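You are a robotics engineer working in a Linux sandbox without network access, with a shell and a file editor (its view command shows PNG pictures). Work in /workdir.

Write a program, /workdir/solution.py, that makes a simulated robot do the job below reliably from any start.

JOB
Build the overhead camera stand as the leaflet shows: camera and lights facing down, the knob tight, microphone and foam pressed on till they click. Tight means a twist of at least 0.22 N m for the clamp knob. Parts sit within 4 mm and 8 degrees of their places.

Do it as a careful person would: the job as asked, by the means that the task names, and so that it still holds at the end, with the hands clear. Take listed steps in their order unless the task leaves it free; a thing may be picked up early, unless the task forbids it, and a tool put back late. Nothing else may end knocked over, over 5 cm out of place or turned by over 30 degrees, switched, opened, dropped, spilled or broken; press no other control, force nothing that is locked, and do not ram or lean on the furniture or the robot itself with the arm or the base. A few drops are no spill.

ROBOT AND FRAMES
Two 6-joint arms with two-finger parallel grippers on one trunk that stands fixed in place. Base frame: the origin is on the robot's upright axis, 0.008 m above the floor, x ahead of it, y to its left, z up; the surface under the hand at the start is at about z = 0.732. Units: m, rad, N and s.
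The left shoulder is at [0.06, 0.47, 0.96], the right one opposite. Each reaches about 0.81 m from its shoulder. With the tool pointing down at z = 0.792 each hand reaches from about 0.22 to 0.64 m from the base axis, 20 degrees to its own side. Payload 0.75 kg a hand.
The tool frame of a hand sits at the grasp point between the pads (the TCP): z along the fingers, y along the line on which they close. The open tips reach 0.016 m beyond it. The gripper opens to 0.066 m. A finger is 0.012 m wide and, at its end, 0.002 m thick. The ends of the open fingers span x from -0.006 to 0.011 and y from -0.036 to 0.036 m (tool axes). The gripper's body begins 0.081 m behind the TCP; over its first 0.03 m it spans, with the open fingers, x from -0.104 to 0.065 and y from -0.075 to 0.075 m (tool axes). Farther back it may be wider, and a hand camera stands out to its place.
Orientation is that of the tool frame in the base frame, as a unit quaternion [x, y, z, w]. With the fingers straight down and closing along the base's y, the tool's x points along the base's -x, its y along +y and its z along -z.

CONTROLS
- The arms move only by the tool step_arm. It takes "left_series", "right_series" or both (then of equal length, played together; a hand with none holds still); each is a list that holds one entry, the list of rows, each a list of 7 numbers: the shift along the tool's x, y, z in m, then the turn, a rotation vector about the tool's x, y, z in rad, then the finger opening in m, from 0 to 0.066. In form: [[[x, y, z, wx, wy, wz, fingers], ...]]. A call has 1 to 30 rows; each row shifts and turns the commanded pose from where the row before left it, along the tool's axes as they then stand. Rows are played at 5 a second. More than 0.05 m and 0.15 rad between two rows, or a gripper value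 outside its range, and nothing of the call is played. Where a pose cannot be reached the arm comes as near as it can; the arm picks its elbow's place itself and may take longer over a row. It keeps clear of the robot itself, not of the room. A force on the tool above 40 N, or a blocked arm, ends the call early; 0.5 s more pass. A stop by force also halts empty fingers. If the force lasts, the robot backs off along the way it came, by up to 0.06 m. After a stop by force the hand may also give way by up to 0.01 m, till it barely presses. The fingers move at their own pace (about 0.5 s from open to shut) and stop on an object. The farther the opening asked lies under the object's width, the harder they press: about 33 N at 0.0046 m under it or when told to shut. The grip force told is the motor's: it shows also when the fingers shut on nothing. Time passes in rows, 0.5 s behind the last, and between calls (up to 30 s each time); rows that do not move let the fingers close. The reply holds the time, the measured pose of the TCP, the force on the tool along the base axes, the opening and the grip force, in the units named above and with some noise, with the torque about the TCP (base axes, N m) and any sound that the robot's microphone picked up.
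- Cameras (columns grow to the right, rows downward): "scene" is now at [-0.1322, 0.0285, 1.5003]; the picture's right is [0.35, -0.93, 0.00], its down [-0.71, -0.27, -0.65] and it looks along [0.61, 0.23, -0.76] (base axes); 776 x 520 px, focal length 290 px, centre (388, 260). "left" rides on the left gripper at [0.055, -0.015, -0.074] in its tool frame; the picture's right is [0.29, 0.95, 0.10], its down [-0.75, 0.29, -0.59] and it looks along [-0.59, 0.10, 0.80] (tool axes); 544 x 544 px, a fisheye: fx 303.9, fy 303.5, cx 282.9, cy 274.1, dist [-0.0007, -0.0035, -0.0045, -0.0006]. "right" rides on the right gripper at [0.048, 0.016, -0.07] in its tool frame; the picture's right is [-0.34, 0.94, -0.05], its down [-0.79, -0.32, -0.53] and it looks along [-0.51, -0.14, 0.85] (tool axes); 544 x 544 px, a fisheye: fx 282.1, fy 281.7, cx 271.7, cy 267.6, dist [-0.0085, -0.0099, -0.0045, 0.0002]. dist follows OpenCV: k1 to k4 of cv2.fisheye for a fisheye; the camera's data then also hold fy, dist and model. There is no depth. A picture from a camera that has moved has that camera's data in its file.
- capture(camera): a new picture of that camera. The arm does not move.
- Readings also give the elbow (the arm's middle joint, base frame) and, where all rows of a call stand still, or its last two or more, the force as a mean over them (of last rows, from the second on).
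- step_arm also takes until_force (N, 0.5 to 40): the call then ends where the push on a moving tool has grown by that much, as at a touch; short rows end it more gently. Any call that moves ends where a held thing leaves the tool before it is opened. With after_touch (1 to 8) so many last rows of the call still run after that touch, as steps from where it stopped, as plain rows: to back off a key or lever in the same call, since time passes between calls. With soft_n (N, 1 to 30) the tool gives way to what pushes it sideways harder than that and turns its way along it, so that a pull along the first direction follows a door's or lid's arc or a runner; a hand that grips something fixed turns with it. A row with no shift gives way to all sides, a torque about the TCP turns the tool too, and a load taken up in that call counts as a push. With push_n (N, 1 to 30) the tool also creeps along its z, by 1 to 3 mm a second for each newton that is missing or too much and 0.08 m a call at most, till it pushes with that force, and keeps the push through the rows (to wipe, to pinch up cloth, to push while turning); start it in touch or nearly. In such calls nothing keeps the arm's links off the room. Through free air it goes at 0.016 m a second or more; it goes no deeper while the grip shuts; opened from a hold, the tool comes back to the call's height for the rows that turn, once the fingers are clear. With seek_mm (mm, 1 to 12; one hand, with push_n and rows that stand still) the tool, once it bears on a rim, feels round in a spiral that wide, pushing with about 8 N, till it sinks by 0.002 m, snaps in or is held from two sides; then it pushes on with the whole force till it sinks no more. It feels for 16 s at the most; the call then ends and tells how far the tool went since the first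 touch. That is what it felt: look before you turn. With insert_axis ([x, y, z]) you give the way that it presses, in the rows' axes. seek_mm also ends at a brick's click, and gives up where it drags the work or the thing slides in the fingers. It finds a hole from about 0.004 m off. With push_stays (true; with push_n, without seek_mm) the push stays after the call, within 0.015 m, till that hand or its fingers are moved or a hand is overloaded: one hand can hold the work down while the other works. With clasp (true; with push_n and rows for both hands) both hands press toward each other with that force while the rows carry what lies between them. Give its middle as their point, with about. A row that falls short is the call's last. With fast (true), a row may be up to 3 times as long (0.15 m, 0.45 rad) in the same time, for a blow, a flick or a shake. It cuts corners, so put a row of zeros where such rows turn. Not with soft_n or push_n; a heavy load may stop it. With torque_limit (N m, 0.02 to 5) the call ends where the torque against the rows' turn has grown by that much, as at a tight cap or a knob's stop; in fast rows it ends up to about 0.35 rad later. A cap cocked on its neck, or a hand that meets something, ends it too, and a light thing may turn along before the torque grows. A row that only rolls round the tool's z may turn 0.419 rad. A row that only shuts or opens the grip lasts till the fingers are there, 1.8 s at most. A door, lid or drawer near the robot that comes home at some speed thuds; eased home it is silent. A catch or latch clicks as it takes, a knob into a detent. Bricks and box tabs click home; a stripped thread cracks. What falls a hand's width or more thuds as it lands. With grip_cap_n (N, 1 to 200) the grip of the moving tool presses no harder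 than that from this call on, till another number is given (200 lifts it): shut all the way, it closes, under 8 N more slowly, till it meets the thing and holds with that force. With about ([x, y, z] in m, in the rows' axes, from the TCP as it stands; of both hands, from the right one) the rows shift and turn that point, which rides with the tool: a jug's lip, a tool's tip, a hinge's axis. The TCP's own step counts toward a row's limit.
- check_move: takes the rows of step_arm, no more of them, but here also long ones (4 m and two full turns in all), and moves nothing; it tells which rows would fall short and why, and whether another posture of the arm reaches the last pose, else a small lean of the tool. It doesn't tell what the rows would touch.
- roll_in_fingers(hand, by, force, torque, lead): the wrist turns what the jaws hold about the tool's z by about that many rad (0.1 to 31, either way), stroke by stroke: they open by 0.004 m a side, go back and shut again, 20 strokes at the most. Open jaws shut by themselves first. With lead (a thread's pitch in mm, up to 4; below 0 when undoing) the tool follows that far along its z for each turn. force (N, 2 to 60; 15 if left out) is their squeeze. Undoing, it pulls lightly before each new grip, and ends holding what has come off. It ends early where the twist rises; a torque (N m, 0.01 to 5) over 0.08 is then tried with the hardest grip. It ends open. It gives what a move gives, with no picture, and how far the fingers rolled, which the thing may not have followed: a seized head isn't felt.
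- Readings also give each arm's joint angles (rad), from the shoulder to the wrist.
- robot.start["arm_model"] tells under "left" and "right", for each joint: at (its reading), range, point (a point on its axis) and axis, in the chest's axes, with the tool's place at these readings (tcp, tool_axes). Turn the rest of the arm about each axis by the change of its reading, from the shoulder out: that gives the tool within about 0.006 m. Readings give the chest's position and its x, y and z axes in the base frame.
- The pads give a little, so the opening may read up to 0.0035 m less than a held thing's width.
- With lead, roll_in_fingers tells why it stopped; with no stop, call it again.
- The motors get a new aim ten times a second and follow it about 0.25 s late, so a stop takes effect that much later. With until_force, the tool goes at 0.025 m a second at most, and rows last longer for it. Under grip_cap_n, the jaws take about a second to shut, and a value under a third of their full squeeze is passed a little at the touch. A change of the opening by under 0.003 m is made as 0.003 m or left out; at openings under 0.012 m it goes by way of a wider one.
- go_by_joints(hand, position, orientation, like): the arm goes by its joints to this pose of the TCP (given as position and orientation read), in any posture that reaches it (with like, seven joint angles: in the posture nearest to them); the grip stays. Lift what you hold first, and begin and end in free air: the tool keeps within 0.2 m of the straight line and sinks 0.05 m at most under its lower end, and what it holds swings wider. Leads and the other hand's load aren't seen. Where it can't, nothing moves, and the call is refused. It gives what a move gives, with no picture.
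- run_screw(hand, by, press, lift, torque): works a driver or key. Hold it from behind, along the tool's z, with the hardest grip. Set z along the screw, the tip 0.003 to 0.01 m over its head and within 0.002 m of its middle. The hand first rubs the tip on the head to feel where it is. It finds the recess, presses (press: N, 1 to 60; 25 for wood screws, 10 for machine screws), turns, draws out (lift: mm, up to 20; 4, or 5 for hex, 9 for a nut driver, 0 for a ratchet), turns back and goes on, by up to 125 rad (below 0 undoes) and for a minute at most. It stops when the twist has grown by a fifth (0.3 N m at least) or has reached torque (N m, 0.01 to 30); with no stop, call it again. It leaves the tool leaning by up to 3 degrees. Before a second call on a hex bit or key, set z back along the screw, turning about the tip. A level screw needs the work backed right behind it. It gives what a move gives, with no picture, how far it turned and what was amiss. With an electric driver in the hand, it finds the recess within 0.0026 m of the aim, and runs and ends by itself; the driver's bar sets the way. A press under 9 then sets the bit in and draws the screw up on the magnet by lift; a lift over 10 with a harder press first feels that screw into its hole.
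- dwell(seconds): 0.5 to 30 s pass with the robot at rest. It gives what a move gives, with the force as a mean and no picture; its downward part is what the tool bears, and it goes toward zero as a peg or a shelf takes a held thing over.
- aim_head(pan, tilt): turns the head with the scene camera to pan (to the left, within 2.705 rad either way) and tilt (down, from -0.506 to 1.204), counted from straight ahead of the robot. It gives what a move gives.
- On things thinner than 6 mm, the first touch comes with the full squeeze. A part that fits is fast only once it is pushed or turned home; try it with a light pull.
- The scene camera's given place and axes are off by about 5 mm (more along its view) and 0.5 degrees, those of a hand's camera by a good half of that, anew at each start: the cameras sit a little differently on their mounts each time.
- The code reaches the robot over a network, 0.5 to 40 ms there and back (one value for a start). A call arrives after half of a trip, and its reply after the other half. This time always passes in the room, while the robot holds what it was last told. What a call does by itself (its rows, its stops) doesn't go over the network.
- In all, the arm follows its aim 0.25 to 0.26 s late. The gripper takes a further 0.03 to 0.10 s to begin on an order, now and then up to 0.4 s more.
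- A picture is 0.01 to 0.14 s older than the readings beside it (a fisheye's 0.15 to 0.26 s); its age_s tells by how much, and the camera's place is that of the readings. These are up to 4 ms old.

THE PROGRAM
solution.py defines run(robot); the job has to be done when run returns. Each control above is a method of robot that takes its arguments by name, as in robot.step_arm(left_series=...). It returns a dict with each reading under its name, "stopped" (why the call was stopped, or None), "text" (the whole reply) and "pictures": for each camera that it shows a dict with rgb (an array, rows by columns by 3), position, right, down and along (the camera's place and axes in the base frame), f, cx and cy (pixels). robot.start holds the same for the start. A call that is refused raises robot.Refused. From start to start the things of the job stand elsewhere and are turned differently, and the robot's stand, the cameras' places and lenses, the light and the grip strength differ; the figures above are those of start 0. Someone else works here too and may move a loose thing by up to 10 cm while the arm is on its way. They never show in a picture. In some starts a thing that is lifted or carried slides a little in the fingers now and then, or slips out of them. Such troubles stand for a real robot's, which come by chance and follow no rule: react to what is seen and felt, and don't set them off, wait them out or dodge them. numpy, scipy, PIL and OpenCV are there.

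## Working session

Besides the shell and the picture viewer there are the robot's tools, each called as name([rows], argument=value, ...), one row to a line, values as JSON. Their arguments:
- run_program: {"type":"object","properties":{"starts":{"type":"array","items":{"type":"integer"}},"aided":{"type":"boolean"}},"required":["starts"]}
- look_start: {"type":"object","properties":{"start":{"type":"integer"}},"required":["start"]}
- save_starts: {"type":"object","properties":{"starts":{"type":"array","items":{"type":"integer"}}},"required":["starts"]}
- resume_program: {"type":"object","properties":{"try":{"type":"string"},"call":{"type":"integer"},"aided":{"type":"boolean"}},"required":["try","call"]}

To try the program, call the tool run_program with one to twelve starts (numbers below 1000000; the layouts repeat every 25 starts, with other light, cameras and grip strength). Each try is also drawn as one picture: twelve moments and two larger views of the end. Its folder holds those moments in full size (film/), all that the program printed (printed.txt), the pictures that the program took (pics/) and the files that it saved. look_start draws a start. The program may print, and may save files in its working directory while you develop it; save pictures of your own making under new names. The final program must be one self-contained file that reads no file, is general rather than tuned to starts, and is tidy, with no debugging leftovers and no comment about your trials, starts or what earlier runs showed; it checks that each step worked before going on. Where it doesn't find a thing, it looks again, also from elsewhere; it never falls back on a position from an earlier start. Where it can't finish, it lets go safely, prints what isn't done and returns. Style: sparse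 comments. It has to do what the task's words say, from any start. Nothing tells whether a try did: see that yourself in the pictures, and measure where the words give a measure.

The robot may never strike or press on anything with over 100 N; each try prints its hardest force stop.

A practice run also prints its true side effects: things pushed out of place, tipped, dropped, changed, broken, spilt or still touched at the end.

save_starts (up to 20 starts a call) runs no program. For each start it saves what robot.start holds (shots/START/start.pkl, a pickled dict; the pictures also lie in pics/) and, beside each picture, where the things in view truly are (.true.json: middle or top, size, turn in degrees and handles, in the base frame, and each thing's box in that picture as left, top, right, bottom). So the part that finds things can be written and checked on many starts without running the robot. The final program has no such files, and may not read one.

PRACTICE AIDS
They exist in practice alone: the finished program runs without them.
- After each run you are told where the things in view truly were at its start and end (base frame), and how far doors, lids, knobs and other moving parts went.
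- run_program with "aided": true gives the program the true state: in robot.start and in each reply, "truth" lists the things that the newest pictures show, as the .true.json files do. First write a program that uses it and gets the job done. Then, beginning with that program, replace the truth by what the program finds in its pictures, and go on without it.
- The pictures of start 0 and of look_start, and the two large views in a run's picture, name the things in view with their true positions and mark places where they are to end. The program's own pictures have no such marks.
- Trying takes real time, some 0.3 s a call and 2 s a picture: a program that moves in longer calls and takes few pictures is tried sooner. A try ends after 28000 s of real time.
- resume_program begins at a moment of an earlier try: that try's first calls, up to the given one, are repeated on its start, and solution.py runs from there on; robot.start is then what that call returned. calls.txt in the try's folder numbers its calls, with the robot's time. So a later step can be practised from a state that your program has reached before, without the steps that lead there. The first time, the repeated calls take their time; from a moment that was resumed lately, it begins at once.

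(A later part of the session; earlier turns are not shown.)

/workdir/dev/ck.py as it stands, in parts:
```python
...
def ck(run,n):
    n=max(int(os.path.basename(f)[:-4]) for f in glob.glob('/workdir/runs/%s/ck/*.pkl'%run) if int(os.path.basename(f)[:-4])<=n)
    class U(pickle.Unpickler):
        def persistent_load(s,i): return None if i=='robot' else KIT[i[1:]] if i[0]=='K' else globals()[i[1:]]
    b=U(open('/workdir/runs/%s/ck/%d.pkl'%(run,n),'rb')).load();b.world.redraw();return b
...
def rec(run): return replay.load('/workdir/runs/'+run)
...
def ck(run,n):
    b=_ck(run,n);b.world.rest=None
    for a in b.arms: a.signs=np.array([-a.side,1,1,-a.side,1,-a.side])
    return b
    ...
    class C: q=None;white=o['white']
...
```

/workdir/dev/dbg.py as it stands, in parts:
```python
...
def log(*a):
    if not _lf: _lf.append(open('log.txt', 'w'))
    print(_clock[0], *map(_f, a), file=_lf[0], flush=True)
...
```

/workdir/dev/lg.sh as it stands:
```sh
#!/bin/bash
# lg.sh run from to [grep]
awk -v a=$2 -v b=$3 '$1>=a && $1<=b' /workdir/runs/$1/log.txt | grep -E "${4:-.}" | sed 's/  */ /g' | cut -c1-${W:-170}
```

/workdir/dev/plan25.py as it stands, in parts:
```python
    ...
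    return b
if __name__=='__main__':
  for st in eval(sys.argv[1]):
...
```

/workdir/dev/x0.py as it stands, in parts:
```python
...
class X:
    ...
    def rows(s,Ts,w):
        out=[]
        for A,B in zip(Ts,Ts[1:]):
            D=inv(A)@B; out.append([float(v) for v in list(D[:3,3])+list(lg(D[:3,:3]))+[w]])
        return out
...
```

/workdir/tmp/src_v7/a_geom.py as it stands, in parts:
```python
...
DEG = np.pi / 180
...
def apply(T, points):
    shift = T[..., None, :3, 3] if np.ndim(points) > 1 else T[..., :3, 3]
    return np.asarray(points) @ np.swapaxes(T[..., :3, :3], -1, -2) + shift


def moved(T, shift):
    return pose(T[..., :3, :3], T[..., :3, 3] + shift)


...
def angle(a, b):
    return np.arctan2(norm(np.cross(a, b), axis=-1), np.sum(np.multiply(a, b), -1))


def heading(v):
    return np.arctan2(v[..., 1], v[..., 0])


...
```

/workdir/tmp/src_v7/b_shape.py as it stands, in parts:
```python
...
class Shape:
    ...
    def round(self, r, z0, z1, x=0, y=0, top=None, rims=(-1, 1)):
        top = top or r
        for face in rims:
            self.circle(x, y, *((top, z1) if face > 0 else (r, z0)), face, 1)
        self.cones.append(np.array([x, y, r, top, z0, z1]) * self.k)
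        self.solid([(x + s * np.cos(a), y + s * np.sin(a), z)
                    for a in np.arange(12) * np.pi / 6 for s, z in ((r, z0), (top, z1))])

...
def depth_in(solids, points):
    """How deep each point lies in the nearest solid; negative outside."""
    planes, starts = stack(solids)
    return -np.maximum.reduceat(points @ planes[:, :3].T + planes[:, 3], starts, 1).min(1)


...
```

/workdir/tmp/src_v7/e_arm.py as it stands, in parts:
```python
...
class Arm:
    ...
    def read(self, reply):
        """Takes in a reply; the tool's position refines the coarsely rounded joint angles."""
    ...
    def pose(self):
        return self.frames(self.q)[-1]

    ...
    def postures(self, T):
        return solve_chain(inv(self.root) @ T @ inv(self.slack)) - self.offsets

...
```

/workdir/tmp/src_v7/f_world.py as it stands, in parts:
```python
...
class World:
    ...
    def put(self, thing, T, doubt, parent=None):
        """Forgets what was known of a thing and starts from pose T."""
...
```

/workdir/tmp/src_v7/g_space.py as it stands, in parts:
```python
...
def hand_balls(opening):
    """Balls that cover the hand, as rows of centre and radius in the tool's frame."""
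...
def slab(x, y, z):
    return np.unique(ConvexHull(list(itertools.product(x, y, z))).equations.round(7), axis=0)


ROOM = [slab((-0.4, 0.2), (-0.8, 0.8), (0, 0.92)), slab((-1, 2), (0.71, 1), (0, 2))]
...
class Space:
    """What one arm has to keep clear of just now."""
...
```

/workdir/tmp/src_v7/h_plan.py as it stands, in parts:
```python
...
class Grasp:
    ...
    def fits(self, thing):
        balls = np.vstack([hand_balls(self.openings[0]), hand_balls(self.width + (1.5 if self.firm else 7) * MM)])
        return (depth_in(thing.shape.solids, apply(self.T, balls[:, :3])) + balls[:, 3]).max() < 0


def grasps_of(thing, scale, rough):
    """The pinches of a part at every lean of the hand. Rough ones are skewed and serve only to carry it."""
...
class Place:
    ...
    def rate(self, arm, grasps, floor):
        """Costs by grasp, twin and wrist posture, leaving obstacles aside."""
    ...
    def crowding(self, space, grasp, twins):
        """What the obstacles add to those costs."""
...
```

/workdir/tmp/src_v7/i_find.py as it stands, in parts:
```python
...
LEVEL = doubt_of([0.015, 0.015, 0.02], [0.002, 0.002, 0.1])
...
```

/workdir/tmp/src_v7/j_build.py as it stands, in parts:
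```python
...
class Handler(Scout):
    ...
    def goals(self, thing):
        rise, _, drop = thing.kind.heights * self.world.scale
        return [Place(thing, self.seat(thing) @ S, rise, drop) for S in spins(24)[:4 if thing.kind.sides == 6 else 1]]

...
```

```bash
cd /workdir; python3 dev/sum.py '032*' | cut -c1-900
```

```text
100: post@71x1 yoke@128x2 spac@195x2 boom@262x2 wash@335x1 knob@394x1 tigh@456x6[tw41] batt@620[644 SLIP] @648x1 weig@711x1 came@772x1 firs@833x1 seco@887x2 micr@979[998 met] @1001x1[1053 snap] foam@1059x1[1107 snap] END@1138 t 1659 cpu 180
101: post@75 @109x1 yoke@172x2 spac@246x2 boom@308 @345x2 wash@407x2 knob@477x1 tigh@536x18[tw40] batt@875x2[945 shifted] @950 @965x1 weig@1032x1 came@1090 @1149x1 firs@1208x1 seco@1271x4 micr@1427x1[1478 snap]F23 foam@1484x1[1533 snap] END@1563 t 2357 cpu 348
105: post@81 @118x1 yoke@184x2 spac@251x2 boom@322 @362x2 wash@427x1 knob@490x1 tigh@551x28[tw45] batt@973x9 weig@1169x1 came@1223x1 firs@1283x1 seco@1338x1 micr@1443x1[1499 snap] foam@1505x1[1556 snap] END@1600 t 2252 cpu 217
106: post@69[91 SLIP] @95 @142x1 yoke@217 @251x2 spac@332x2 boom@401 @440 @479x2 wash@554x1 knob@618x1 tigh@682x34[tw55] batt@1197 @1236[1278 nostand] @1283 @1298[1339 nostand] @1344 @1358x1 weig@1409x1 came@1466x1 firs@1526 @1562x1 seco@1622x1 micr@1743 @1779x1[1835 the microphone gives way wit] @1852[1869 the microphone gives way wit]F18 @1884[1903 the microphone gives way wit] @1918[1934 thud;1935 thud, thud;1938 the microphone gives way wit] @1953[1970 snap]F21 foam@1984x1[2034 snap] firs@2284 @2617[2637 nograsp] @2639[2647 nograsp] @2649 t 4358 cpu 781
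108: post@125x1 yoke@187x2 spac@261x2 boom@331 @370x2 wash@434x1 knob@495x1 tigh@560x8[tw40] batt@780x1 weig@837x2 came@908x1 firs@971x1 seco@1033 @1071x1 micr@1176x1[1235 snap]F24 foam@1241x1[1298 snap] END@1348 t 2126 cpu 334
109: post@83 @119x1 yoke@184x2 spac@257x2 boom@329 @367x2 wash@437x1 knob@490x1 tigh@544x23[tw41] batt@900x1 weig@953 @990x1 came@1048x1 firs@1104 @1145[1177 SLIP] @1181 @1428 END@1610 t 2541 cpu 443
110: post@75 @111x1 yoke@177 @213x2 spac@282x2 boom@353x2 wash@414x1 knob@472x2 tigh@565x6[tw44] batt@735x1 weig@794x2 came@873x1 firs@926x1 seco@990x1 micr@1079x1[1126 snap]F22 foam@1132[1162 SLIP] @1166 @1211x1[1260 snap] END@1294 t 1933 cpu 248
113: post@105x1 yoke@172 @210x2 spac@278x2[336 shifted] @341x4 boom@434x2 wash@499x1 knob@558x1 tigh@616x17[tw47] batt@929x1 weig@992x2 came@1061x1 firs@1120x1 seco@1178[1191 the arm was blocked; the com] @1194[1205 the arm was blocked; the com] @1208x1 micr@1290x1[1347 snap] foam@1353x1[1406 snap] END@1442 t 2032 cpu 225
119: post@59x2 yoke@138 @177x3 spac@315x2 boom@384 @423x2 wash@498x1 knob@556x1 tigh@616x22[tw45] batt@956x2[1028 shifted] @1057x3 weig@1135x1 came@1204x1 firs@1265x3[1365 the left arm can't reach the] @1367 @1384[1410 SLIP+thud] @1414 @1593 END@1927 t 2994 cpu 452
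120: post@65[90 badclose] @94[122 SLIP+thud] @126 @461 @509x1 yoke@588 @628x2 spac@703x2 boom@781x2 wash@860x1 knob@921x3 tigh@1012x30[tw57] batt@1460x1 weig@1520 @1559x1 came@1629x1 firs@1693 @1730x1 seco@1794x1 micr@1874x1[1922 snap]F19 foam@1928[1945 gone] @1947x1[1992 snap] END@2022 t 3277 cpu 522
121: post@69x5 yoke@191x2 spac@266x2 boom@332x2 wash@395x3 knob@489x1 tigh@545x7[tw41] batt@744x2 weig@819[831 noway] @833x1 came@890 @929x1 firs@988x1 seco@1051[1073 SLIP+thud;1074 thud] @1077 @1256 END@1432 t 2264 cpu 366
122: post@61[78 gone] @80 @120x1 yoke@192x2 spac@262x2 boom@333 @373x2 wash@443x1 knob@505x1 tigh@566x8[tw46] batt@784 @820x1 weig@895x1 came@950[966 gone] @968x1 firs@1027x1 seco@1086x1 micr@1179x1[1238 snap]F19 foam@1244x1[1302 snap] END@1347 t 2107 cpu 286
```

```bash
cd /workdir && cat dev/pr.sh; W=260 dev/lg.sh 032_start121 1051 1080 'plan|=====|TROUBLE|EVENT|second light|at part|closed'; dev/pr.sh 032_start121 1068 1076; echo; W=260 dev/lg.sh 032_start109 1145 1182 'plan|=====|TROUBLE|EVENT|first light|at part|closed|in hand';  dev/pr.sh 032_start109 1168 1180
```

```text
#!/bin/bash
# probes: pr.sh run from to
awk -v a=$2 -v b=$3 '$1>=a && $1<=b' /workdir/runs/$1/log.txt | grep -E " (h|over|entered|press) " | sed 's/[][]/ /g' | awk '{if($3=="h") printf "%.1f(%.0f) ",$4-$7,$14; else if($2=="entered") printf "<%s %s %s> ",$3,$4,$5; else if($3=="press") printf "P%s:%s(%.0f) ",$4,$6,$11; else printf "\n%s %s: ",$1,$4}'; echo
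1051 ===== second light t 1599 cpu 198
1055 see 701 l second light recognise foot 8 ok 0.87 n122 s0 [-0.1 -0.1 0.3 0.7 2.4 -0.2]
1059 see 703 l second light track ok 0.86 n123 s0 [-0.1 0.0 0.4 -2.5 -1.5 -0.0]
1059 see 704 l second light dispute 0.00 ok 0.86 n123 s0 [-0.1 0.0 0.2 -1.9 -0.2 -0.9]
1059 plan second light ((left [0.308 0.236 0.745] lean 8 w 38 0.3) (left [0.369 0.160 0.899] lean 7 w 38 0.4))
1064 see 705 l second light track ok 0.79 n84 s0 [-0.4 0.2 0.6 7.1 5.7 -0.0]
1067 see 706 l second light track ok 0.83 n118 s0 [-0.0 0.2 0.2 -0.6 -0.9 0.0]
1068 l at part [0.2 0.2 -0.7 4.5 0.9 -0.7] F [-0.1 0.4 1.6] w 52.1 
1069 l closed 38.47 F [-0.2 0.4 4.3] w 36.1 
1072 see 707 l second light track ok 0.80 n99 s1 [-1.2 0.3 0.4 2.1 -4.7 -0.0]
1072 in hand vs plan [0.0 0.7 -0.3 2.6 -3.6 3.6]
1072 plan second light ((left [0.369 0.160 0.899] lean 7 w 38 0.3))
1073 EVENT thud stopped in row 9 (left hand): the held thing left the tool; the commanded pose is now the measured one
1074 EVENT thud None
1074 TROUBLE the left arm stopped: stopped in row 9 (left hand): the held thing left the tool; the commanded pose is now the measured one
1077 ===== second light t 1640 cpu 207


1145 ===== first light t 1687 cpu 210
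1150 see 762 l first light recognise foot 7 ok 0.89 n122 s0 [-0.3 0.4 -0.2 -8.7 -11.1 -0.6]
1154 see 765 l first light track ok 0.82 n140 s3 [-0.2 -0.7 0.8 -1.7 -5.0 -1.0]
1154 see 766 l first light dispute 0.03 ok 0.82 n140 s0 [0.1 -0.0 0.1 -2.0 -1.4 -29.9]
1154 plan first light ((right [0.424 0.162 0.756] lean 45 w 37 4.5) (right [0.445 -0.076 0.905] lean 45 w 37 2))
1162 see 767 r first light track ok 0.71 n126 s1 [-0.3 -0.6 -0.3 7.7 7.1 -0.0]
1165 see 768 r first light track ok 0.66 n121 s0 [0.4 0.2 0.1 4.8 7.9 -0.0]
1170 r at part [-0.8 -2.1 -5.8 6.0 1.3 -7.7] F [-0.500 0.100 0.500] w 51.7 
1171 r closed 37.4 F [-1.3 -3.8 0.1] w 34.2 
1174 see 769 r first light track ok 0.78 n68 s0 [-0.1 -0.1 0.1 -7.6 -6.0 -0.0]
1174 in hand vs plan [1.5 1.1 -6.2 -8.8 -2.4 -5.1]
1174 plan first light ((right [0.445 -0.076 0.905] lean 44 w 37 1.9))
1177 EVENT None stopped in row 1 (right hand): the held thing left the tool; the commanded pose is now the measured one
1178 TROUBLE the right arm stopped: stopped in row 1 (right hand): the held thing left the tool; the commanded pose is now the measured one
1181 ===== first light t 1776 cpu 242
```

```bash
cd /workdir && W=230 dev/lg.sh 032_start119 1265 1414 'plan|=====|TROUBLE|EVENT|first light (riv|track BAD)|at part|closed|in hand|entered|over| h -?[0-9]'
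```

```text
1265 ===== first light t 1858 cpu 187
1276 plan first light ((left [0.531 0.173 0.743] lean 30 w 38 0.9) (left [0.452 -0.090 0.895] lean 30 w 38 10.4))
1288 l at part [-0.0 -0.4 -0.8 -0.9 1.4 4.0] F [0.000 0.300 -0.600] w 52.1 
1289 l closed 37.81 F [0.100 0.400 0.400] w 35.8 
1292 in hand vs plan [-0.1 -0.6 -0.5 1.0 -4.3 1.0]
1292 plan first light ((left [0.452 -0.090 0.895] lean 30 w 38 10.1))
1313 l over 9.0 [0.000 0.000 0.000] [-0.5 1.6 -2.7 -5.4 -10.2 0.5] F [-2.3 4.5 -2.0] w 35.8 
1314 l h 9.7 [-1.1 0.7 -0.6 1.5 0.4 0.7] F [6.7 -7.8 0.2] w 35.8 
1315 l h 6.2 [-1.0 3.0 -3.7 10.9 6.6 1.3] F [7.1 -7.3 0.9] w 35.8 
1316 l h 3.7 [-1.7 2.9 -5.2 14.8 13.8 7.5] F [5.0 -7.1 0.5] w 35.8 
1317 l h 1.2 [-2.2 4.8 -7.2 21.0 12.8 1.8] F [-0.9 1.8 5.8] w 35.8 
1331 l over 9.0 [0.000 0.000 0.000] [-0.5 0.6 1.9 2.4 -6.4 2.1] F [7.3 -7.5 1.4] w 35.8 
1332 l h 5.3 [-1.2 -0.6 -2.8 1.7 1.2 1.6] F [7.8 -9.3 0.4] w 35.8 
1333 l h 3.3 [-1.4 -0.7 -4.9 3.2 4.6 0.2] F [7.7 -8.9 1.9] w 35.8 
1334 l h 0.8 [-1.4 1.2 -6.3 12.6 9.9 3.7] F [2.8 -2.6 6.2] w 35.8 
1336 entered 1.4 7.0 0.9
1337 l h 1.0 [-1.5 0.5 -6.3 10.5 5.1 3.5] F [-1.4 4.3 2.9] w 35.8 
1338 l h -1.5 [-1.6 0.6 -8.7 10.9 6.5 3.3] F [1.1 1.1 5.9] w 35.8 
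1339 l h 4.2 [-1.7 0.4 -3.2 7.4 5.3 3.2] F [-3.2 5.1 0.2] w 35.8 
1340 l h 1.7 [-1.9 0.6 -5.7 10.4 10.7 -0.8] F [6.7 -7.0 5.4] w 35.8 
1342 entered 1.9 7.5 0.8
1358 l over 9.0 [0.000 0.000 0.000] [-0.5 0.9 2.3 -3.8 -2.2 -2.1] F [3.1 -3.4 -0.9] w 35.8 
1359 l h 5.3 [0.5 1.2 -6.1 6.2 2.6 0.3] F [6.1 -8.6 1.2] w 35.8 
1360 l h 2.8 [-0.6 1.1 -7.2 7.8 6.9 0.2] F [-0.200 0.600 0.000] w 35.8 
1364 see 967 l first light track BAD 0.36 n73 s9 [-0.4 0.5 -1.5 -6.3 22.8 -0.0]
1364 see 968 l first light rival ok 0.91 n73 s0 [0.6 0.4 -4.6 3.7 -7.5 -0.6]
1365 TROUBLE the left arm can't reach there
1367 ===== first light t 1994 cpu 203
1367 plan first light ((left [0.416 0.145 0.745] lean 29 w 38 0.8) (right [0.416 0.145 0.745] lean 45 w 38 3.1) (right [0.453 -0.091 0.896] lean 45 w 38 2.1))
1376 l h 16.7 [-3.0 1.6 -3.0 3.3 6.7 4.8] F [0.500 -1.200 1.100] w 35.0 
1377 l h 14.2 [-2.9 1.2 -2.7 3.8 8.3 -1.2] F [0.600 -1.200 0.700] w 35.0 
1378 l h 8.9 [-2.3 0.9 -2.0 2.4 4.0 -3.5] F [0.5 -0.6 1.3] w 35.0 
1379 l h 2.9 [-1.6 0.1 -1.4 -1.6 0.7 -2.8] F [-1.100 1.200 1.200] w 35.0 
1380 l h -2.5 [-3.3 0.3 -2.1 -1.4 7.3 -6.9] F [-0.300 0.500 1.200] w 35.0 
1381 l h -4.5 [-2.9 1.0 -3.8 1.8 3.4 -8.7] F [-2.1 3.5 7.0] w 35.0 
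1384 ===== first light t 2030 cpu 210
1393 plan first light ((right [0.422 0.144 0.743] lean 45 w 38 3.4) (right [0.452 -0.090 0.896] lean 45 w 38 2.1))
1405 r at part [0.2 -0.6 -0.6 -4.6 4.4 7.8] F [1.5 4.3 -1.1] w 52.1 
1406 r closed 37.82 F [-0.500 0.400 -0.200] w 35.3 
1409 see 992 r first light rival BAD 0.55 n133 s0 [0.2 -0.8 0.3 -3.4 3.3 115.2]
1409 in hand vs plan [0.4 0.1 -0.3 -4.3 -2.3 4.4]
1409 plan first light ((right [0.452 -0.090 0.896] lean 45 w 38 2.1))
1410 EVENT thud, thud stopped in row 8 (right hand): the held thing left the tool; the commanded pose is now the measured one
1411 TROUBLE the right arm stopped: stopped in row 8 (right hand): the held thing left the tool; the commanded pose is now the measured one
1414 ===== first light t 2086 cpu 227
```

```bash
cd /workdir && cat > dev/an46.py <<'E'
exec(open('/workdir/dev/ck.py').read())
for r in sorted(glob.glob('/workdir/runs/03[12]*')+glob.glob('/workdir/runs/02[01]*')):
    run=os.path.basename(r);R=rec(run)
    for n,(name,k,x) in enumerate(R):
        if isinstance(x,dict) and 'left the tool' in str(x.get('stopped')):
            h='left' if 'left_series' in k else 'right'
            g=next(i for i in range(n,0,-1) if isinstance(R[i][2],dict) and R[i][2].get(h+'_width',0)>0 and R[i][0]=='step_arm' and R[i][1].get(h+'_series',[[[0]]])[0][-1][-1]>0)+1
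            prev=next(R[i][2] for i in range(n-1,0,-1) if isinstance(R[i][2],dict) and h+'_width' in R[i][2])
            thing=[l.split('=====')[1].split(' t ')[0] for l in open(r+'/log.txt') if '=====' in l and int(l.split()[0])<=n][-1]
            print(run,n,thing,h,'grip at',R[g][2][h+'_position'],'lost at',x[h+'_position'],'w %.4f -> %.4f -> %.4f'%(R[g][2][h+'_width'],prev[h+'_width'],x[h+'_width']),x.get('heard'),'rows',len(k[h+'_series'][0]),x['stopped'][11:18])
E
python3 dev/an46.py
```

```text
020_start1 100  post left grip at [0.4341, 0.0956, 0.7859] lost at [0.4347, 0.0955, 0.8083] w 0.0181 -> 0.0181 -> 0.0000 None rows 5 row 5 (
020_start21 957  camera right grip at [0.5942, -0.1086, 0.7794] lost at [0.5929, -0.1103, 0.8007] w 0.0550 -> 0.0550 -> 0.0000 None rows 5 row 5 (
020_start3 1430  microphone right grip at [0.4489, -0.1816, 0.7664] lost at [0.4619, -0.0559, 1.0315] w 0.0157 -> 0.0158 -> 0.0000 thud rows 30 row 7 (
021_start60 333  boom right grip at [0.4645, -0.291, 0.7718] lost at [0.4589, -0.2957, 0.8382] w 0.0257 -> 0.0257 -> 0.0000 None rows 24 row 4 (
021_start63 998  second light left grip at [0.4129, 0.4509, 0.7536] lost at [0.4502, 0.408, 0.8178] w 0.0370 -> 0.0370 -> 0.0000 None rows 30 row 8 (
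031_start82 344  boom right grip at [0.4701, -0.0557, 0.7712] lost at [0.4691, -0.056, 0.792] w 0.0257 -> 0.0257 -> 0.0000 None rows 5 row 5 (
031_start82 914  camera right grip at [0.5037, -0.2876, 0.7682] lost at [0.5011, -0.2223, 0.8287] w 0.0371 -> 0.0371 -> 0.0000 None rows 27 row 8 (
031_start90 289  boom right grip at [0.502, -0.3039, 0.78] lost at [0.5283, -0.2192, 0.8838] w 0.0272 -> 0.0272 -> 0.0000 None rows 27 row 6 (
031_start90 836  battery right grip at [0.3043, -0.1755, 0.7782] lost at [0.3538, -0.2484, 0.9167] w 0.0307 -> 0.0307 -> 0.0000 None rows 30 row 7 (
031_start92 121  post left grip at [0.4649, 0.1222, 0.7782] lost at [0.4661, 0.0992, 0.942] w 0.0185 -> 0.0185 -> 0.0000 None rows 26 row 15 
031_start92 535  washer left grip at [0.5146, 0.2845, 0.7679] lost at [0.5111, 0.0615, 0.9866] w 0.0204 -> 0.0204 -> 0.0000 None rows 3 row 3 (
031_start92 1031  weight left grip at [0.4591, 0.2225, 0.7642] lost at [0.46, 0.2227, 0.7872] w 0.0357 -> 0.0357 -> 0.0000 None rows 5 row 5 (
032_start100 644  battery right grip at [0.4322, -0.1862, 0.7583] lost at [0.4207, -0.1558, 0.8551] w 0.0302 -> 0.0302 -> 0.0000 None rows 30 row 12 
032_start106 91  post left grip at [0.6435, 0.1033, 0.7846] lost at [0.6051, 0.0766, 0.9291] w 0.0185 -> 0.0181 -> 0.0000 None rows 19 row 6 (
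032_start109 1177  first light right grip at [0.412, 0.161, 0.7948] lost at [0.4329, -0.0713, 1.0425] w 0.0342 -> 0.0194 -> 0.0000 None rows 9 row 1 (
032_start110 1162  foam right grip at [0.6247, -0.1823, 0.7777] lost at [0.6004, -0.1602, 0.9883] w 0.0144 -> 0.0144 -> 0.0000 None rows 30 row 15 
032_start119 1410  first light right grip at [0.4058, 0.1488, 0.7814] lost at [0.2961, 0.1496, 0.9388] w 0.0353 -> 0.0353 -> 0.0000 thud, thud rows 30 row 8 (
032_start120 122  post left grip at [0.6156, 0.0403, 0.7789] lost at [0.502, 0.0402, 0.9147] w 0.0200 -> 0.0190 -> 0.0000 thud rows 27 row 18 
032_start121 1073  second light left grip at [0.3086, 0.2429, 0.7761] lost at [0.2977, 0.233, 0.9432] w 0.0361 -> 0.0361 -> 0.0000 thud rows 16 row 9 (
```

View /workdir/runs/032_start109/film.png

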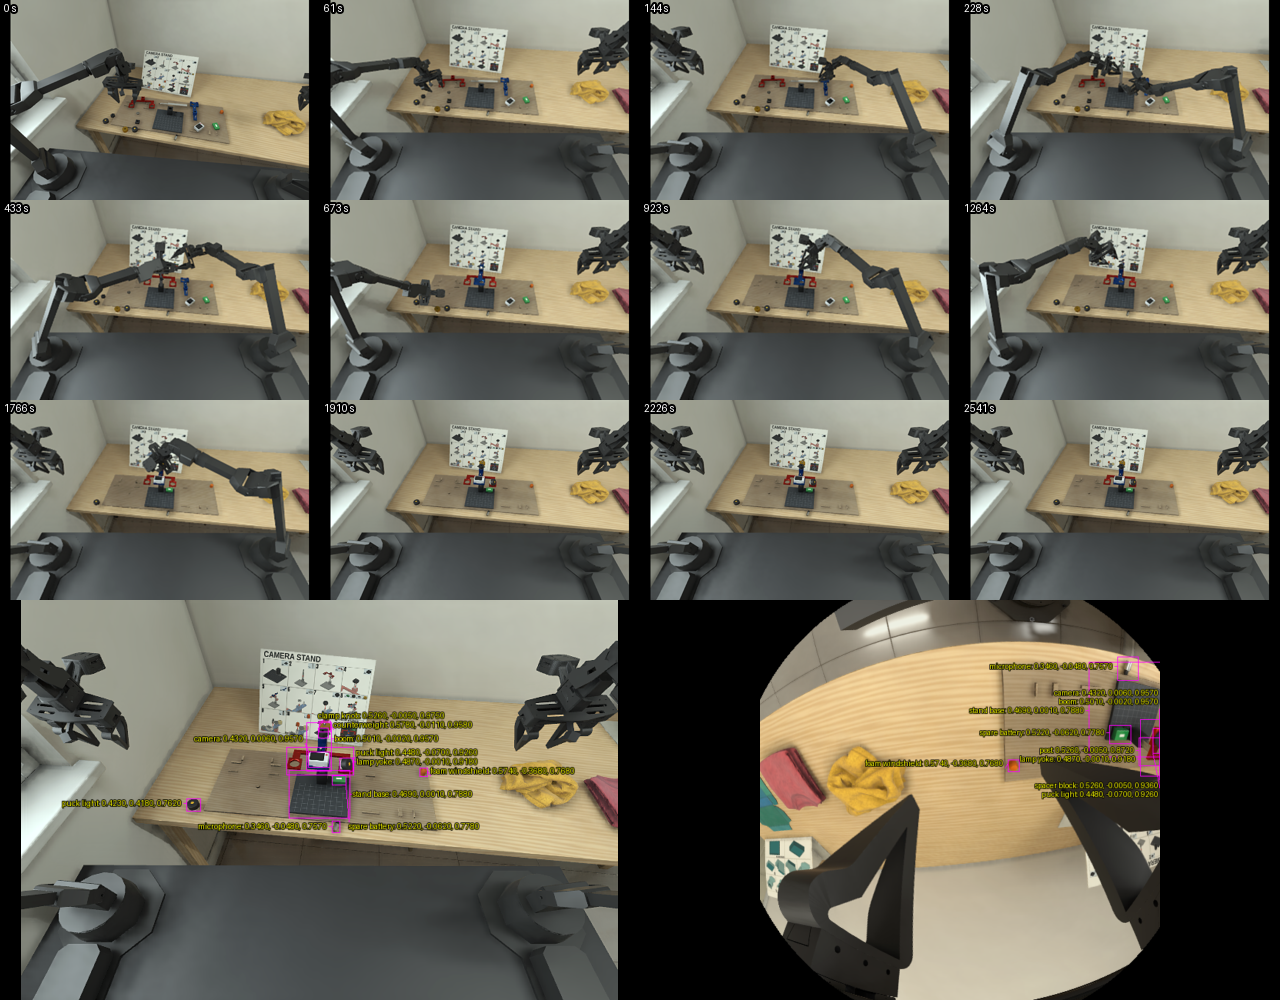

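```bash
cd /workdir && W=200 dev/lg.sh 032_start106 1779 1984 'plan|=====|TROUBLE|EVENT|at part|closed|press|entered|misfit'; echo; W=220 dev/lg.sh 032_start106 1236 1409 'plan|=====|TROUBLE|EVENT|base (track BAD|rec)|misfit'; dev/pr.sh 032_start106 1236 1409
```

```text
1779 ===== microphone t 2819 cpu 419
1788 plan microphone ((left [0.447 -0.064 0.760] lean 45 w 17 2.8) (left [0.551 0.041 0.945] lean 45 w 17 2.5))
1804 l at part [0.3 0.0 -0.5 7.8 3.1 -7.4] F [-0.100 0.600 -0.600] w 31.1 
1805 l closed 16.98 F [-0.700 -0.200 0.200] w 15.3 
1808 in hand vs plan [-0.5 -0.3 -0.2 -24.5 3.5 1.2]
1808 plan microphone ((left [0.551 0.041 0.945] lean 46 w 17 2.6))
1828 entered 0.5 4.4 0.4
1832 l press 6 [2.0 0.9 10.0] F [-0.4 0.1 8.4] w 15.3 
1833 l press 10 [1.3 0.8 7.3] F [-3.2 0.9 12.0] w 15.3 
1834 l press 14 [0.5 0.1 14.2] F [-1.3 -0.5 16.2] w 15.3 
1835 l press 18 [4.6 -5.2 41.9] F [0.1 -0.3 16.1] w 16.0 
1835 TROUBLE the microphone gives way without a click
1852 misfit microphone 0.5 1.3 0.4
1852 misfit microphone 0.5 1.3 0.4
1852 ===== microphone t 2930 cpu 432
1852 plan microphone ((left [0.551 0.040 0.946] lean 31 w 17 1.5) (left [0.551 0.040 0.945] lean 30 w 17 1.8))
1852 misfit microphone 0.5 1.3 0.4
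1864 l at part [-0.2 0.0 -0.7 0.8 -3.9 -5.0] F [0.800 0.200 -1.100] w 31.5 
1865 l closed 16.98 F [3.0 -2.8 1.5] w 15.1 
1866 l press 6 [1.2 -0.7 31.2] F [3.9 -2.5 12.2] w 15.1 
1867 l press 10 [1.9 -1.0 34.4] F [0.0 1.1 12.9] w 15.3 
1868 l press 14 [3.5 -2.0 36.6] F [0.3 0.8 14.0] w 15.5 
1869 l press 18 [5.3 -3.5 49.8] F [4.8 -5.1 17.1] w 15.3 
1869 TROUBLE the microphone gives way without a click
1884 misfit microphone 0.4 1.1 0.4
1884 misfit microphone 0.4 1.1 0.4
1884 ===== microphone t 2981 cpu 434
1884 plan microphone ((left [0.550 0.041 0.946] lean 31 w 17 1.5) (left [0.551 0.041 0.945] lean 30 w 17 1.6))
1884 misfit microphone 0.4 1.1 0.4
1898 l at part [-0.5 0.1 0.7 2.8 1.6 -1.5] F [-2.4 2.4 0.3] w 31.5 
1899 l closed 16.99 F [1.0 0.1 1.4] w 15.3 
1900 l press 6 [0.7 1.1 14.7] F [2.1 -3.0 10.8] w 15.3 
1901 l press 10 [1.6 1.2 9.3] F [-0.4 0.8 13.0] w 15.3 
1902 l press 14 [4.1 -0.7 4.3] F [1.5 -1.9 14.9] w 15.3 
1903 l press 18 [7.7 -7.0 23.9] F [3.6 -2.8 15.9] w 15.8 
1903 TROUBLE the microphone gives way without a click
1918 misfit microphone 0.3 1.3 1.3
1918 misfit microphone 0.3 1.3 1.3
1918 ===== microphone t 3029 cpu 437
1918 plan microphone ((left [0.550 0.041 0.946] lean 32 w 17 1.6) (left [0.550 0.041 0.945] lean 30 w 17 2.1))
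1918 misfit microphone 0.3 1.3 1.3
1933 l at part [1.0 -0.0 0.6 3.2 -0.5 4.0] F [-1.4 0.1 -2.2] w 30.4 
1934 EVENT thud None
1934 l closed 16.99 F [3.4 -2.7 -0.2] w 15.8 thud
1935 EVENT thud, thud None
1935 l press 6 [1.0 -1.2 40.2] F [2.2 -2.8 10.6] w 15.8 thud, thud
1936 l press 10 [1.8 -1.8 33.8] F [-0.3 -0.9 11.7] w 15.5 
1937 l press 14 [2.9 -2.3 29.3] F [0.0 -2.0 14.5] w 15.5 
1938 l press 18 [4.8 -5.4 30.0] F [2.6 -3.3 16.0] w 15.8 
1938 TROUBLE the microphone gives way without a click
1953 misfit microphone 0.2 1.4 0.9
1953 misfit microphone 0.2 1.4 0.9
1953 ===== microphone t 3081 cpu 441
1953 plan microphone ((left [0.551 0.040 0.946] lean 53 w 17 3.8) (left [0.551 0.040 0.945] lean 52 w 17 3.9))
1953 misfit microphone 0.2 1.4 0.9
1965 l at part [0.1 0.4 -0.7 2.3 1.1 2.0] F [2.5 -0.8 0.4] w 30.4 
1966 l closed 16.99 F [-1.5 0.9 0.3] w 16.0 
1967 l press 6 [0.9 0.2 17.8] F [0.3 -0.1 9.8] w 16.0 
1968 l press 10 [0.8 0.0 17.7] F [1.9 -2.2 12.4] w 16.0 
1969 l press 14 [1.1 -0.3 25.7] F [3.9 -2.7 16.0] w 16.0 
1970 EVENT snap None
1970 l press 18 [1.9 -2.1 41.6] F [6.5 -7.0 19.1] w 16.0 snap
1984 misfit microphone 0.3 0.2 0.7
1984 misfit microphone 0.3 0.2 0.7
1984 ===== foam t 3131 cpu 445

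1236 ===== battery t 1870 cpu 200
1245 plan battery ((right [0.482 -0.133 0.752] lean 49 w 47 3.9) (right [0.567 -0.014 0.765] lean 50 w 47 13.2))
1263 in hand vs plan [0.1 1.0 -1.5 6.5 -6.2 -4.9]
1263 plan battery ((right [0.567 -0.014 0.765] lean 50 w 47 13.9))
1269 see 590 r base track BAD 0.15 n426 s16 [-0.5 -4.7 0.9 -5.0 0.5 -3.4]
1274 see 593 r base track BAD 0.15 n354 s10 [0.4 4.3 -1.0 3.6 0.6 4.7]
1278 see 595 l base recognise foot 9 ok 0.76 n682 s0 [8.3 15.2 0.0 1.1 0.2 152.3]
1278 TROUBLE the stand isn't where it was
1283 ===== battery t 1979 cpu 249
1283 plan battery ((right [0.467 0.022 0.763] lean 49 w 47 2.6) (right [0.467 0.022 0.763] lean 50 w 47 2.7) (right [0.590 -0.012 0.765] lean 50 w 47 13))
1298 ===== battery t 2003 cpu 253
1310 plan battery ((right [0.468 0.024 0.763] lean 50 w 47 2.8) (right [0.590 -0.013 0.765] lean 50 w 47 13))
1326 in hand vs plan [0.0 -0.5 -0.2 -6.4 0.1 0.1]
1326 plan battery ((right [0.590 -0.013 0.765] lean 50 w 47 12.4))
1330 see 608 r base track BAD 0.13 n419 s12 [0.5 -3.5 1.3 -3.8 -1.0 -6.8]
1335 see 611 r base track BAD 0.15 n412 s7 [-0.2 -3.6 0.8 -2.9 1.1 -4.1]
1339 see 613 l base recognise foot 10 ok 0.80 n659 s0 [9.3 17.7 0.2 -0.2 0.9 164.0]
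1339 TROUBLE the stand isn't where it was
1344 ===== battery t 2100 cpu 285
1344 plan battery ((right [0.479 -0.153 0.751] lean 49 w 47 3.8) (right [0.479 -0.153 0.751] lean 50 w 47 4.3) (right [0.616 -0.006 0.765] lean 50 w 47 13.6))
1358 ===== battery t 2124 cpu 288
1367 plan battery ((right [0.480 -0.153 0.752] lean 50 w 47 4.3) (right [0.617 -0.005 0.764] lean 50 w 47 13.7))
1381 in hand vs plan [-0.1 -0.3 -0.2 -10.4 3.2 7.0]
1381 plan battery ((right [0.617 -0.006 0.764] lean 50 w 47 13.7))
1385 see 631 r base track BAD 0.19 n404 s21 [-3.9 -1.2 2.2 3.4 6.2 10.6]
1392 see 634 r base track BAD 0.17 n384 s9 [-3.3 -0.3 1.7 -0.3 1.3 -3.2]
1409 misfit battery 0.7 0.5 0.3
1409 misfit battery 0.7 0.5 0.3
1409 ===== weight t 2214 cpu 320
15.9(1) 7.4(2) 0.3(1) 0.5(3) 0.3(5) 15.4(2) 8.4(1) 1.3(2) 0.6(5) 
1397 4.9: 2.1(1) <1.0 1.7 0.8> 0.6(6) <0.7 0.8 0.1> 
```

```bash
cd /workdir && for r in runs/03[12]_*; do echo -n "${r: -3} "; grep -E "plan microphone" $r/log.txt | tail -1 | sed 's/.*((//; s/w 1[0-9]//' | tr '\n' ' '; awk '/===== microphone/{f=1} /===== foam/{f=0} f&&/ press /' $r/log.txt | sed 's/[][]/ /g' | awk '{printf "P%s:%s,%s,%.0f(%.0f) ",$4,$5,$6,$7,$11}'; echo; done | cut -c1-260
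```

```text
t77 right [0.444 0.051 0.954] lean 52  3.9)) P6:1.2,0.6,11(10) P10:0.4,0.3,11(14) P14:1.6,-0.4,26(16) P18:3.4,-2.4,35(19) 
t78 right [0.493 -0.036 0.941] lean 60  4.3)) P6:1.5,1.1,7(10) P10:1.0,0.9,2(15) P14:0.2,0.0,24(17) 
t79 right [0.437 0.037 0.949] lean 75  8.5)) P6:1.2,1.1,6(10) P10:1.1,0.5,9(15) P14:0.7,-2.3,36(18) 
t82 left [0.412 0.111 0.940] lean 76  6.8)) P6:0.2,1.5,12(12) P10:0.5,1.4,12(18) P14:1.4,-0.8,26(20) 
t86 right [0.412 -0.010 0.956] lean 51  3.4)) P6:0.8,1.6,7(9) P10:2.0,1.4,9(12) P14:3.0,1.3,21(16) P18:3.9,-0.5,31(17) 
t89 left [0.428 0.074 0.959] lean 8  0.1) (left [0.428 0.074 0.957] lean 8 w 18 0.2)) P6:1.3,0.9,9(11) P10:0.6,-0.0,5(12) P14:3.1,-2.2,24(14) P18:4.7,-3.1,45(17) P6:1.1,-0.2,11(8) P10:2.0,-0.1,14(12) P14:2.7,-0.3,18(15) P18:3.4,-0.5,20(17) P22:3.4,-1.5,20(23) 
t90 right [0.411 0.080 0.962] lean 81  7.2)) P6:0.3,0.8,13(9) P10:0.8,-0.3,18(14) 
t91 right [0.423 0.074 0.948] lean 82  7.7)) P6:0.8,0.3,9(11) P10:0.8,0.3,5(16) P14:1.0,-1.3,22(20) 
t92 right [0.480 0.060 0.943] lean 44  2.6)) P6:1.6,1.0,17(11) P10:0.4,0.6,12(14) P14:2.1,-0.3,15(15) 
t93 right [0.450 0.153 0.940] lean 66  6.5)) P6:1.1,0.7,15(10) P10:0.6,0.6,9(14) P14:1.4,-0.4,17(16) 
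t98 right [0.402 0.009 0.942] lean 60  4.2)) P6:1.7,0.5,9(10) P10:1.3,-0.5,17(14) 
t99 right [0.390 -0.076 0.951] lean 53  3.8)) P6:1.1,0.9,16(8) P10:0.8,0.6,17(12) P14:1.0,-0.5,23(15) 
100 right [0.352 0.091 0.939] lean 60  4.5)) P6:1.6,1.1,15(9) P10:0.9,1.0,19(13) P14:0.6,-0.2,32(17) 
101 right [0.443 0.018 0.950] lean 77  8.1)) P6:1.4,0.5,16(11) P10:1.4,0.3,17(16) P14:0.8,-0.7,35(18) P18:0.3,-2.0,67(22) 
105 right [0.501 0.022 0.938] lean 52  3.6)) P6:1.1,0.8,6(9) P10:0.5,-0.5,8(13) 
106 left [0.551 0.040 0.946] lean 53  3.8) (left [0.551 0.040 0.945] lean 52 w 17 3.9)) P6:2.0,0.9,10(8) P10:1.3,0.8,7(12) P14:0.5,0.1,14(16) P18:4.6,-5.2,42(16) P6:1.2,-0.7,31(12) P10:1.9,-1.0,34(13) P14:3.5,-2.0,37(14) P18:5.3,-3.5,50(17) P6:0.7,1.1,15(11) P
108 right [0.439 0.138 0.943] lean 68  5.8)) P6:1.3,0.9,16(8) P10:0.5,0.7,20(11) P14:1.2,0.6,38(16) P18:2.3,0.2,61(17) P22:3.6,-1.6,76(23) 
109 
110 right [0.433 -0.040 0.941] lean 52  3.7)) P6:1.0,0.8,5(11) P10:0.7,0.7,8(13) P14:1.2,0.6,25(18) P18:2.7,-0.6,49(21) 
113 right [0.387 -0.018 0.942] lean 52  3.4)) P6:1.6,0.8,16(9) P10:1.4,0.5,18(12) P14:1.0,-0.4,19(16) 
119 
120 right [0.500 -0.026 0.947] lean 48  3.2)) P6:0.7,0.6,10(13) P10:0.7,0.8,6(15) P14:2.0,-0.8,22(16) P18:2.9,-3.3,43(18) 
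121 
122 right [0.455 0.114 0.957] lean 53  4.1)) P6:2.3,0.9,16(10) P10:1.6,0.5,12(13) P14:1.0,0.4,6(16) P18:2.5,-2.6,11(18) 
```

```bash
cd /workdir && cat > dev/an47.py <<'E'
exec(open('/workdir/dev/ck.py').read())
run,c,name=sys.argv[1],int(sys.argv[2]),sys.argv[3]
b=ck(run,c);t=b.things[name];w=b.world;t.tried=[]
if t.parent in b.arms: w.put(t,t.pose,LEVEL)
def who(T,op,lim=.006):
    balls=hand_balls(op);c=apply(T,balls[:,:3]);out=[]
    for n,sol in [(x.name,x.solids) for x in w.things if x.known and x is not t]+[('room',ROOM),('table',[slab((-2,2),(-2,2),(0,w.table_height))])]:
        d=-depth_in(sol,c)-balls[:,3]
        if d.min()<lim: out.append('%s %.1f %s'%(n,d.min()*1000,(balls[d.argmin()]*1000).round().astype(int).tolist()))
    return out
if __name__=='__main__':
  place=b.goals(t)[0];G=[g for g in grasps_of(t,w.scale,True) if g.firm];rows=[]
  for a in b.arms:
    sp=Space(w,a,[t],alone=True);C=place.rate(a,G,w.table_height)
    for i,g in enumerate(G):
        for k in range(len(t.twins)):
            if np.isfinite(C[i,k]).any():
                T=place.poses[k]@g.T;cr=place.crowding(sp,g,[k])[0]
                if np.isfinite(cr) and g.fits(t): rows.append((C[i,k].min()+cr,a,g,T,C[i,k].min(),cr))
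  rows.sort(key=lambda r:r[0])
  for tot,a,g,T,c,cr in rows[:int(sys.argv[4])]:
    print('%.1f=%.1f+%.1f'%(tot,c,cr),a.name,'w%.0f rank%.1f lean %.0f dir %.0f camup %.1f'%(g.width*1e3,g.cost,angle(T[:3,2],-Z)/DEG,heading(T[:3,2])/DEG,T[2,0]),a.postures(T)[0],who(T,g.openings[-1]),'UP',who(moved(T,.014*Z),g.openings[-1]),'BACK',who(T@pose(p=-.02*Z),g.openings[-1]))
E
python3 dev/an47.py 032_start106 1197 battery 14; python3 - <<'E'
exec(open('/workdir/dev/ck.py').read())
R=rec('032_start106')
for n in range(1262,1272):
    x=R[n][2];print(n,R[n][0],len(R[n][1].get('right_series',[[]])[0]),x.get('right_position'),x.get('right_wrist_force'),x.get('right_joint angles'))
E
```

```text
13.3=2.7+10.6 right w47 rank2.4 lean 50 dir 3 camup 0.8 [ 0.92  1.06  1.01 -1.03  0.74 -1.57] ['base -0.8 [-87, -12, -113, 27]', 'yoke 5.7 [0, 0, -130, 31]'] UP ['base 2.5 [13, -40, -10, 1]', 'yoke -1.2 [0, 0, -130, 31]', 'boom -2.8 [0, 0, -165, 36]'] BACK ['yoke 0.5 [53, 12, -76, 18]']
1262 dwell 0 [0.4636, -0.142, 0.7931] [1.6, 3.0, -3.4] [0.881, 0.628, 0.0, 1.899, 1.403, -0.548, 2.307]
1263 capture 0 None None None
1264 step_arm 30 [0.3472, 0.0525, 0.8943] [-2.1, -2.3, 1.0] [1.063, 0.503, 0.0, 1.702, 0.546, 0.033, 0.791]
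1265 step_arm 30 [0.4169, 0.0445, 0.823] [-2.5, -5.8, -0.1] [1.127, 0.885, 0.0, 1.126, -0.763, 0.833, -1.237]
1266 step_arm 17 [0.5448, -0.022, 0.7974] [-3.2, -5.0, 0.6] [0.922, 1.018, 0.0, 1.035, -1.026, 0.744, -1.585]
1267 go_by_joints 0 [0.5476, -0.0246, 0.7978] [0.0, -0.9, -1.2] [0.916, 1.018, 0.0, 1.033, -1.026, 0.744, -1.587]
1268 dwell 0 [0.5476, -0.0246, 0.7978] [1.4, 0.2, -1.3] [0.916, 1.018, 0.0, 1.033, -1.026, 0.744, -1.587]
1269 capture 0 None None None
1270 step_arm 3 [0.5468, -0.0218, 0.7968] [-3.7, -5.3, 1.6] [0.916, 1.025, 0.0, 1.014, -0.986, 0.75, -1.621]
1271 step_arm 3 [0.5456, -0.0216, 0.7955] [-3.6, -5.9, 1.4] [0.918, 1.028, 0.0, 1.009, -0.981, 0.754, -1.625]
```

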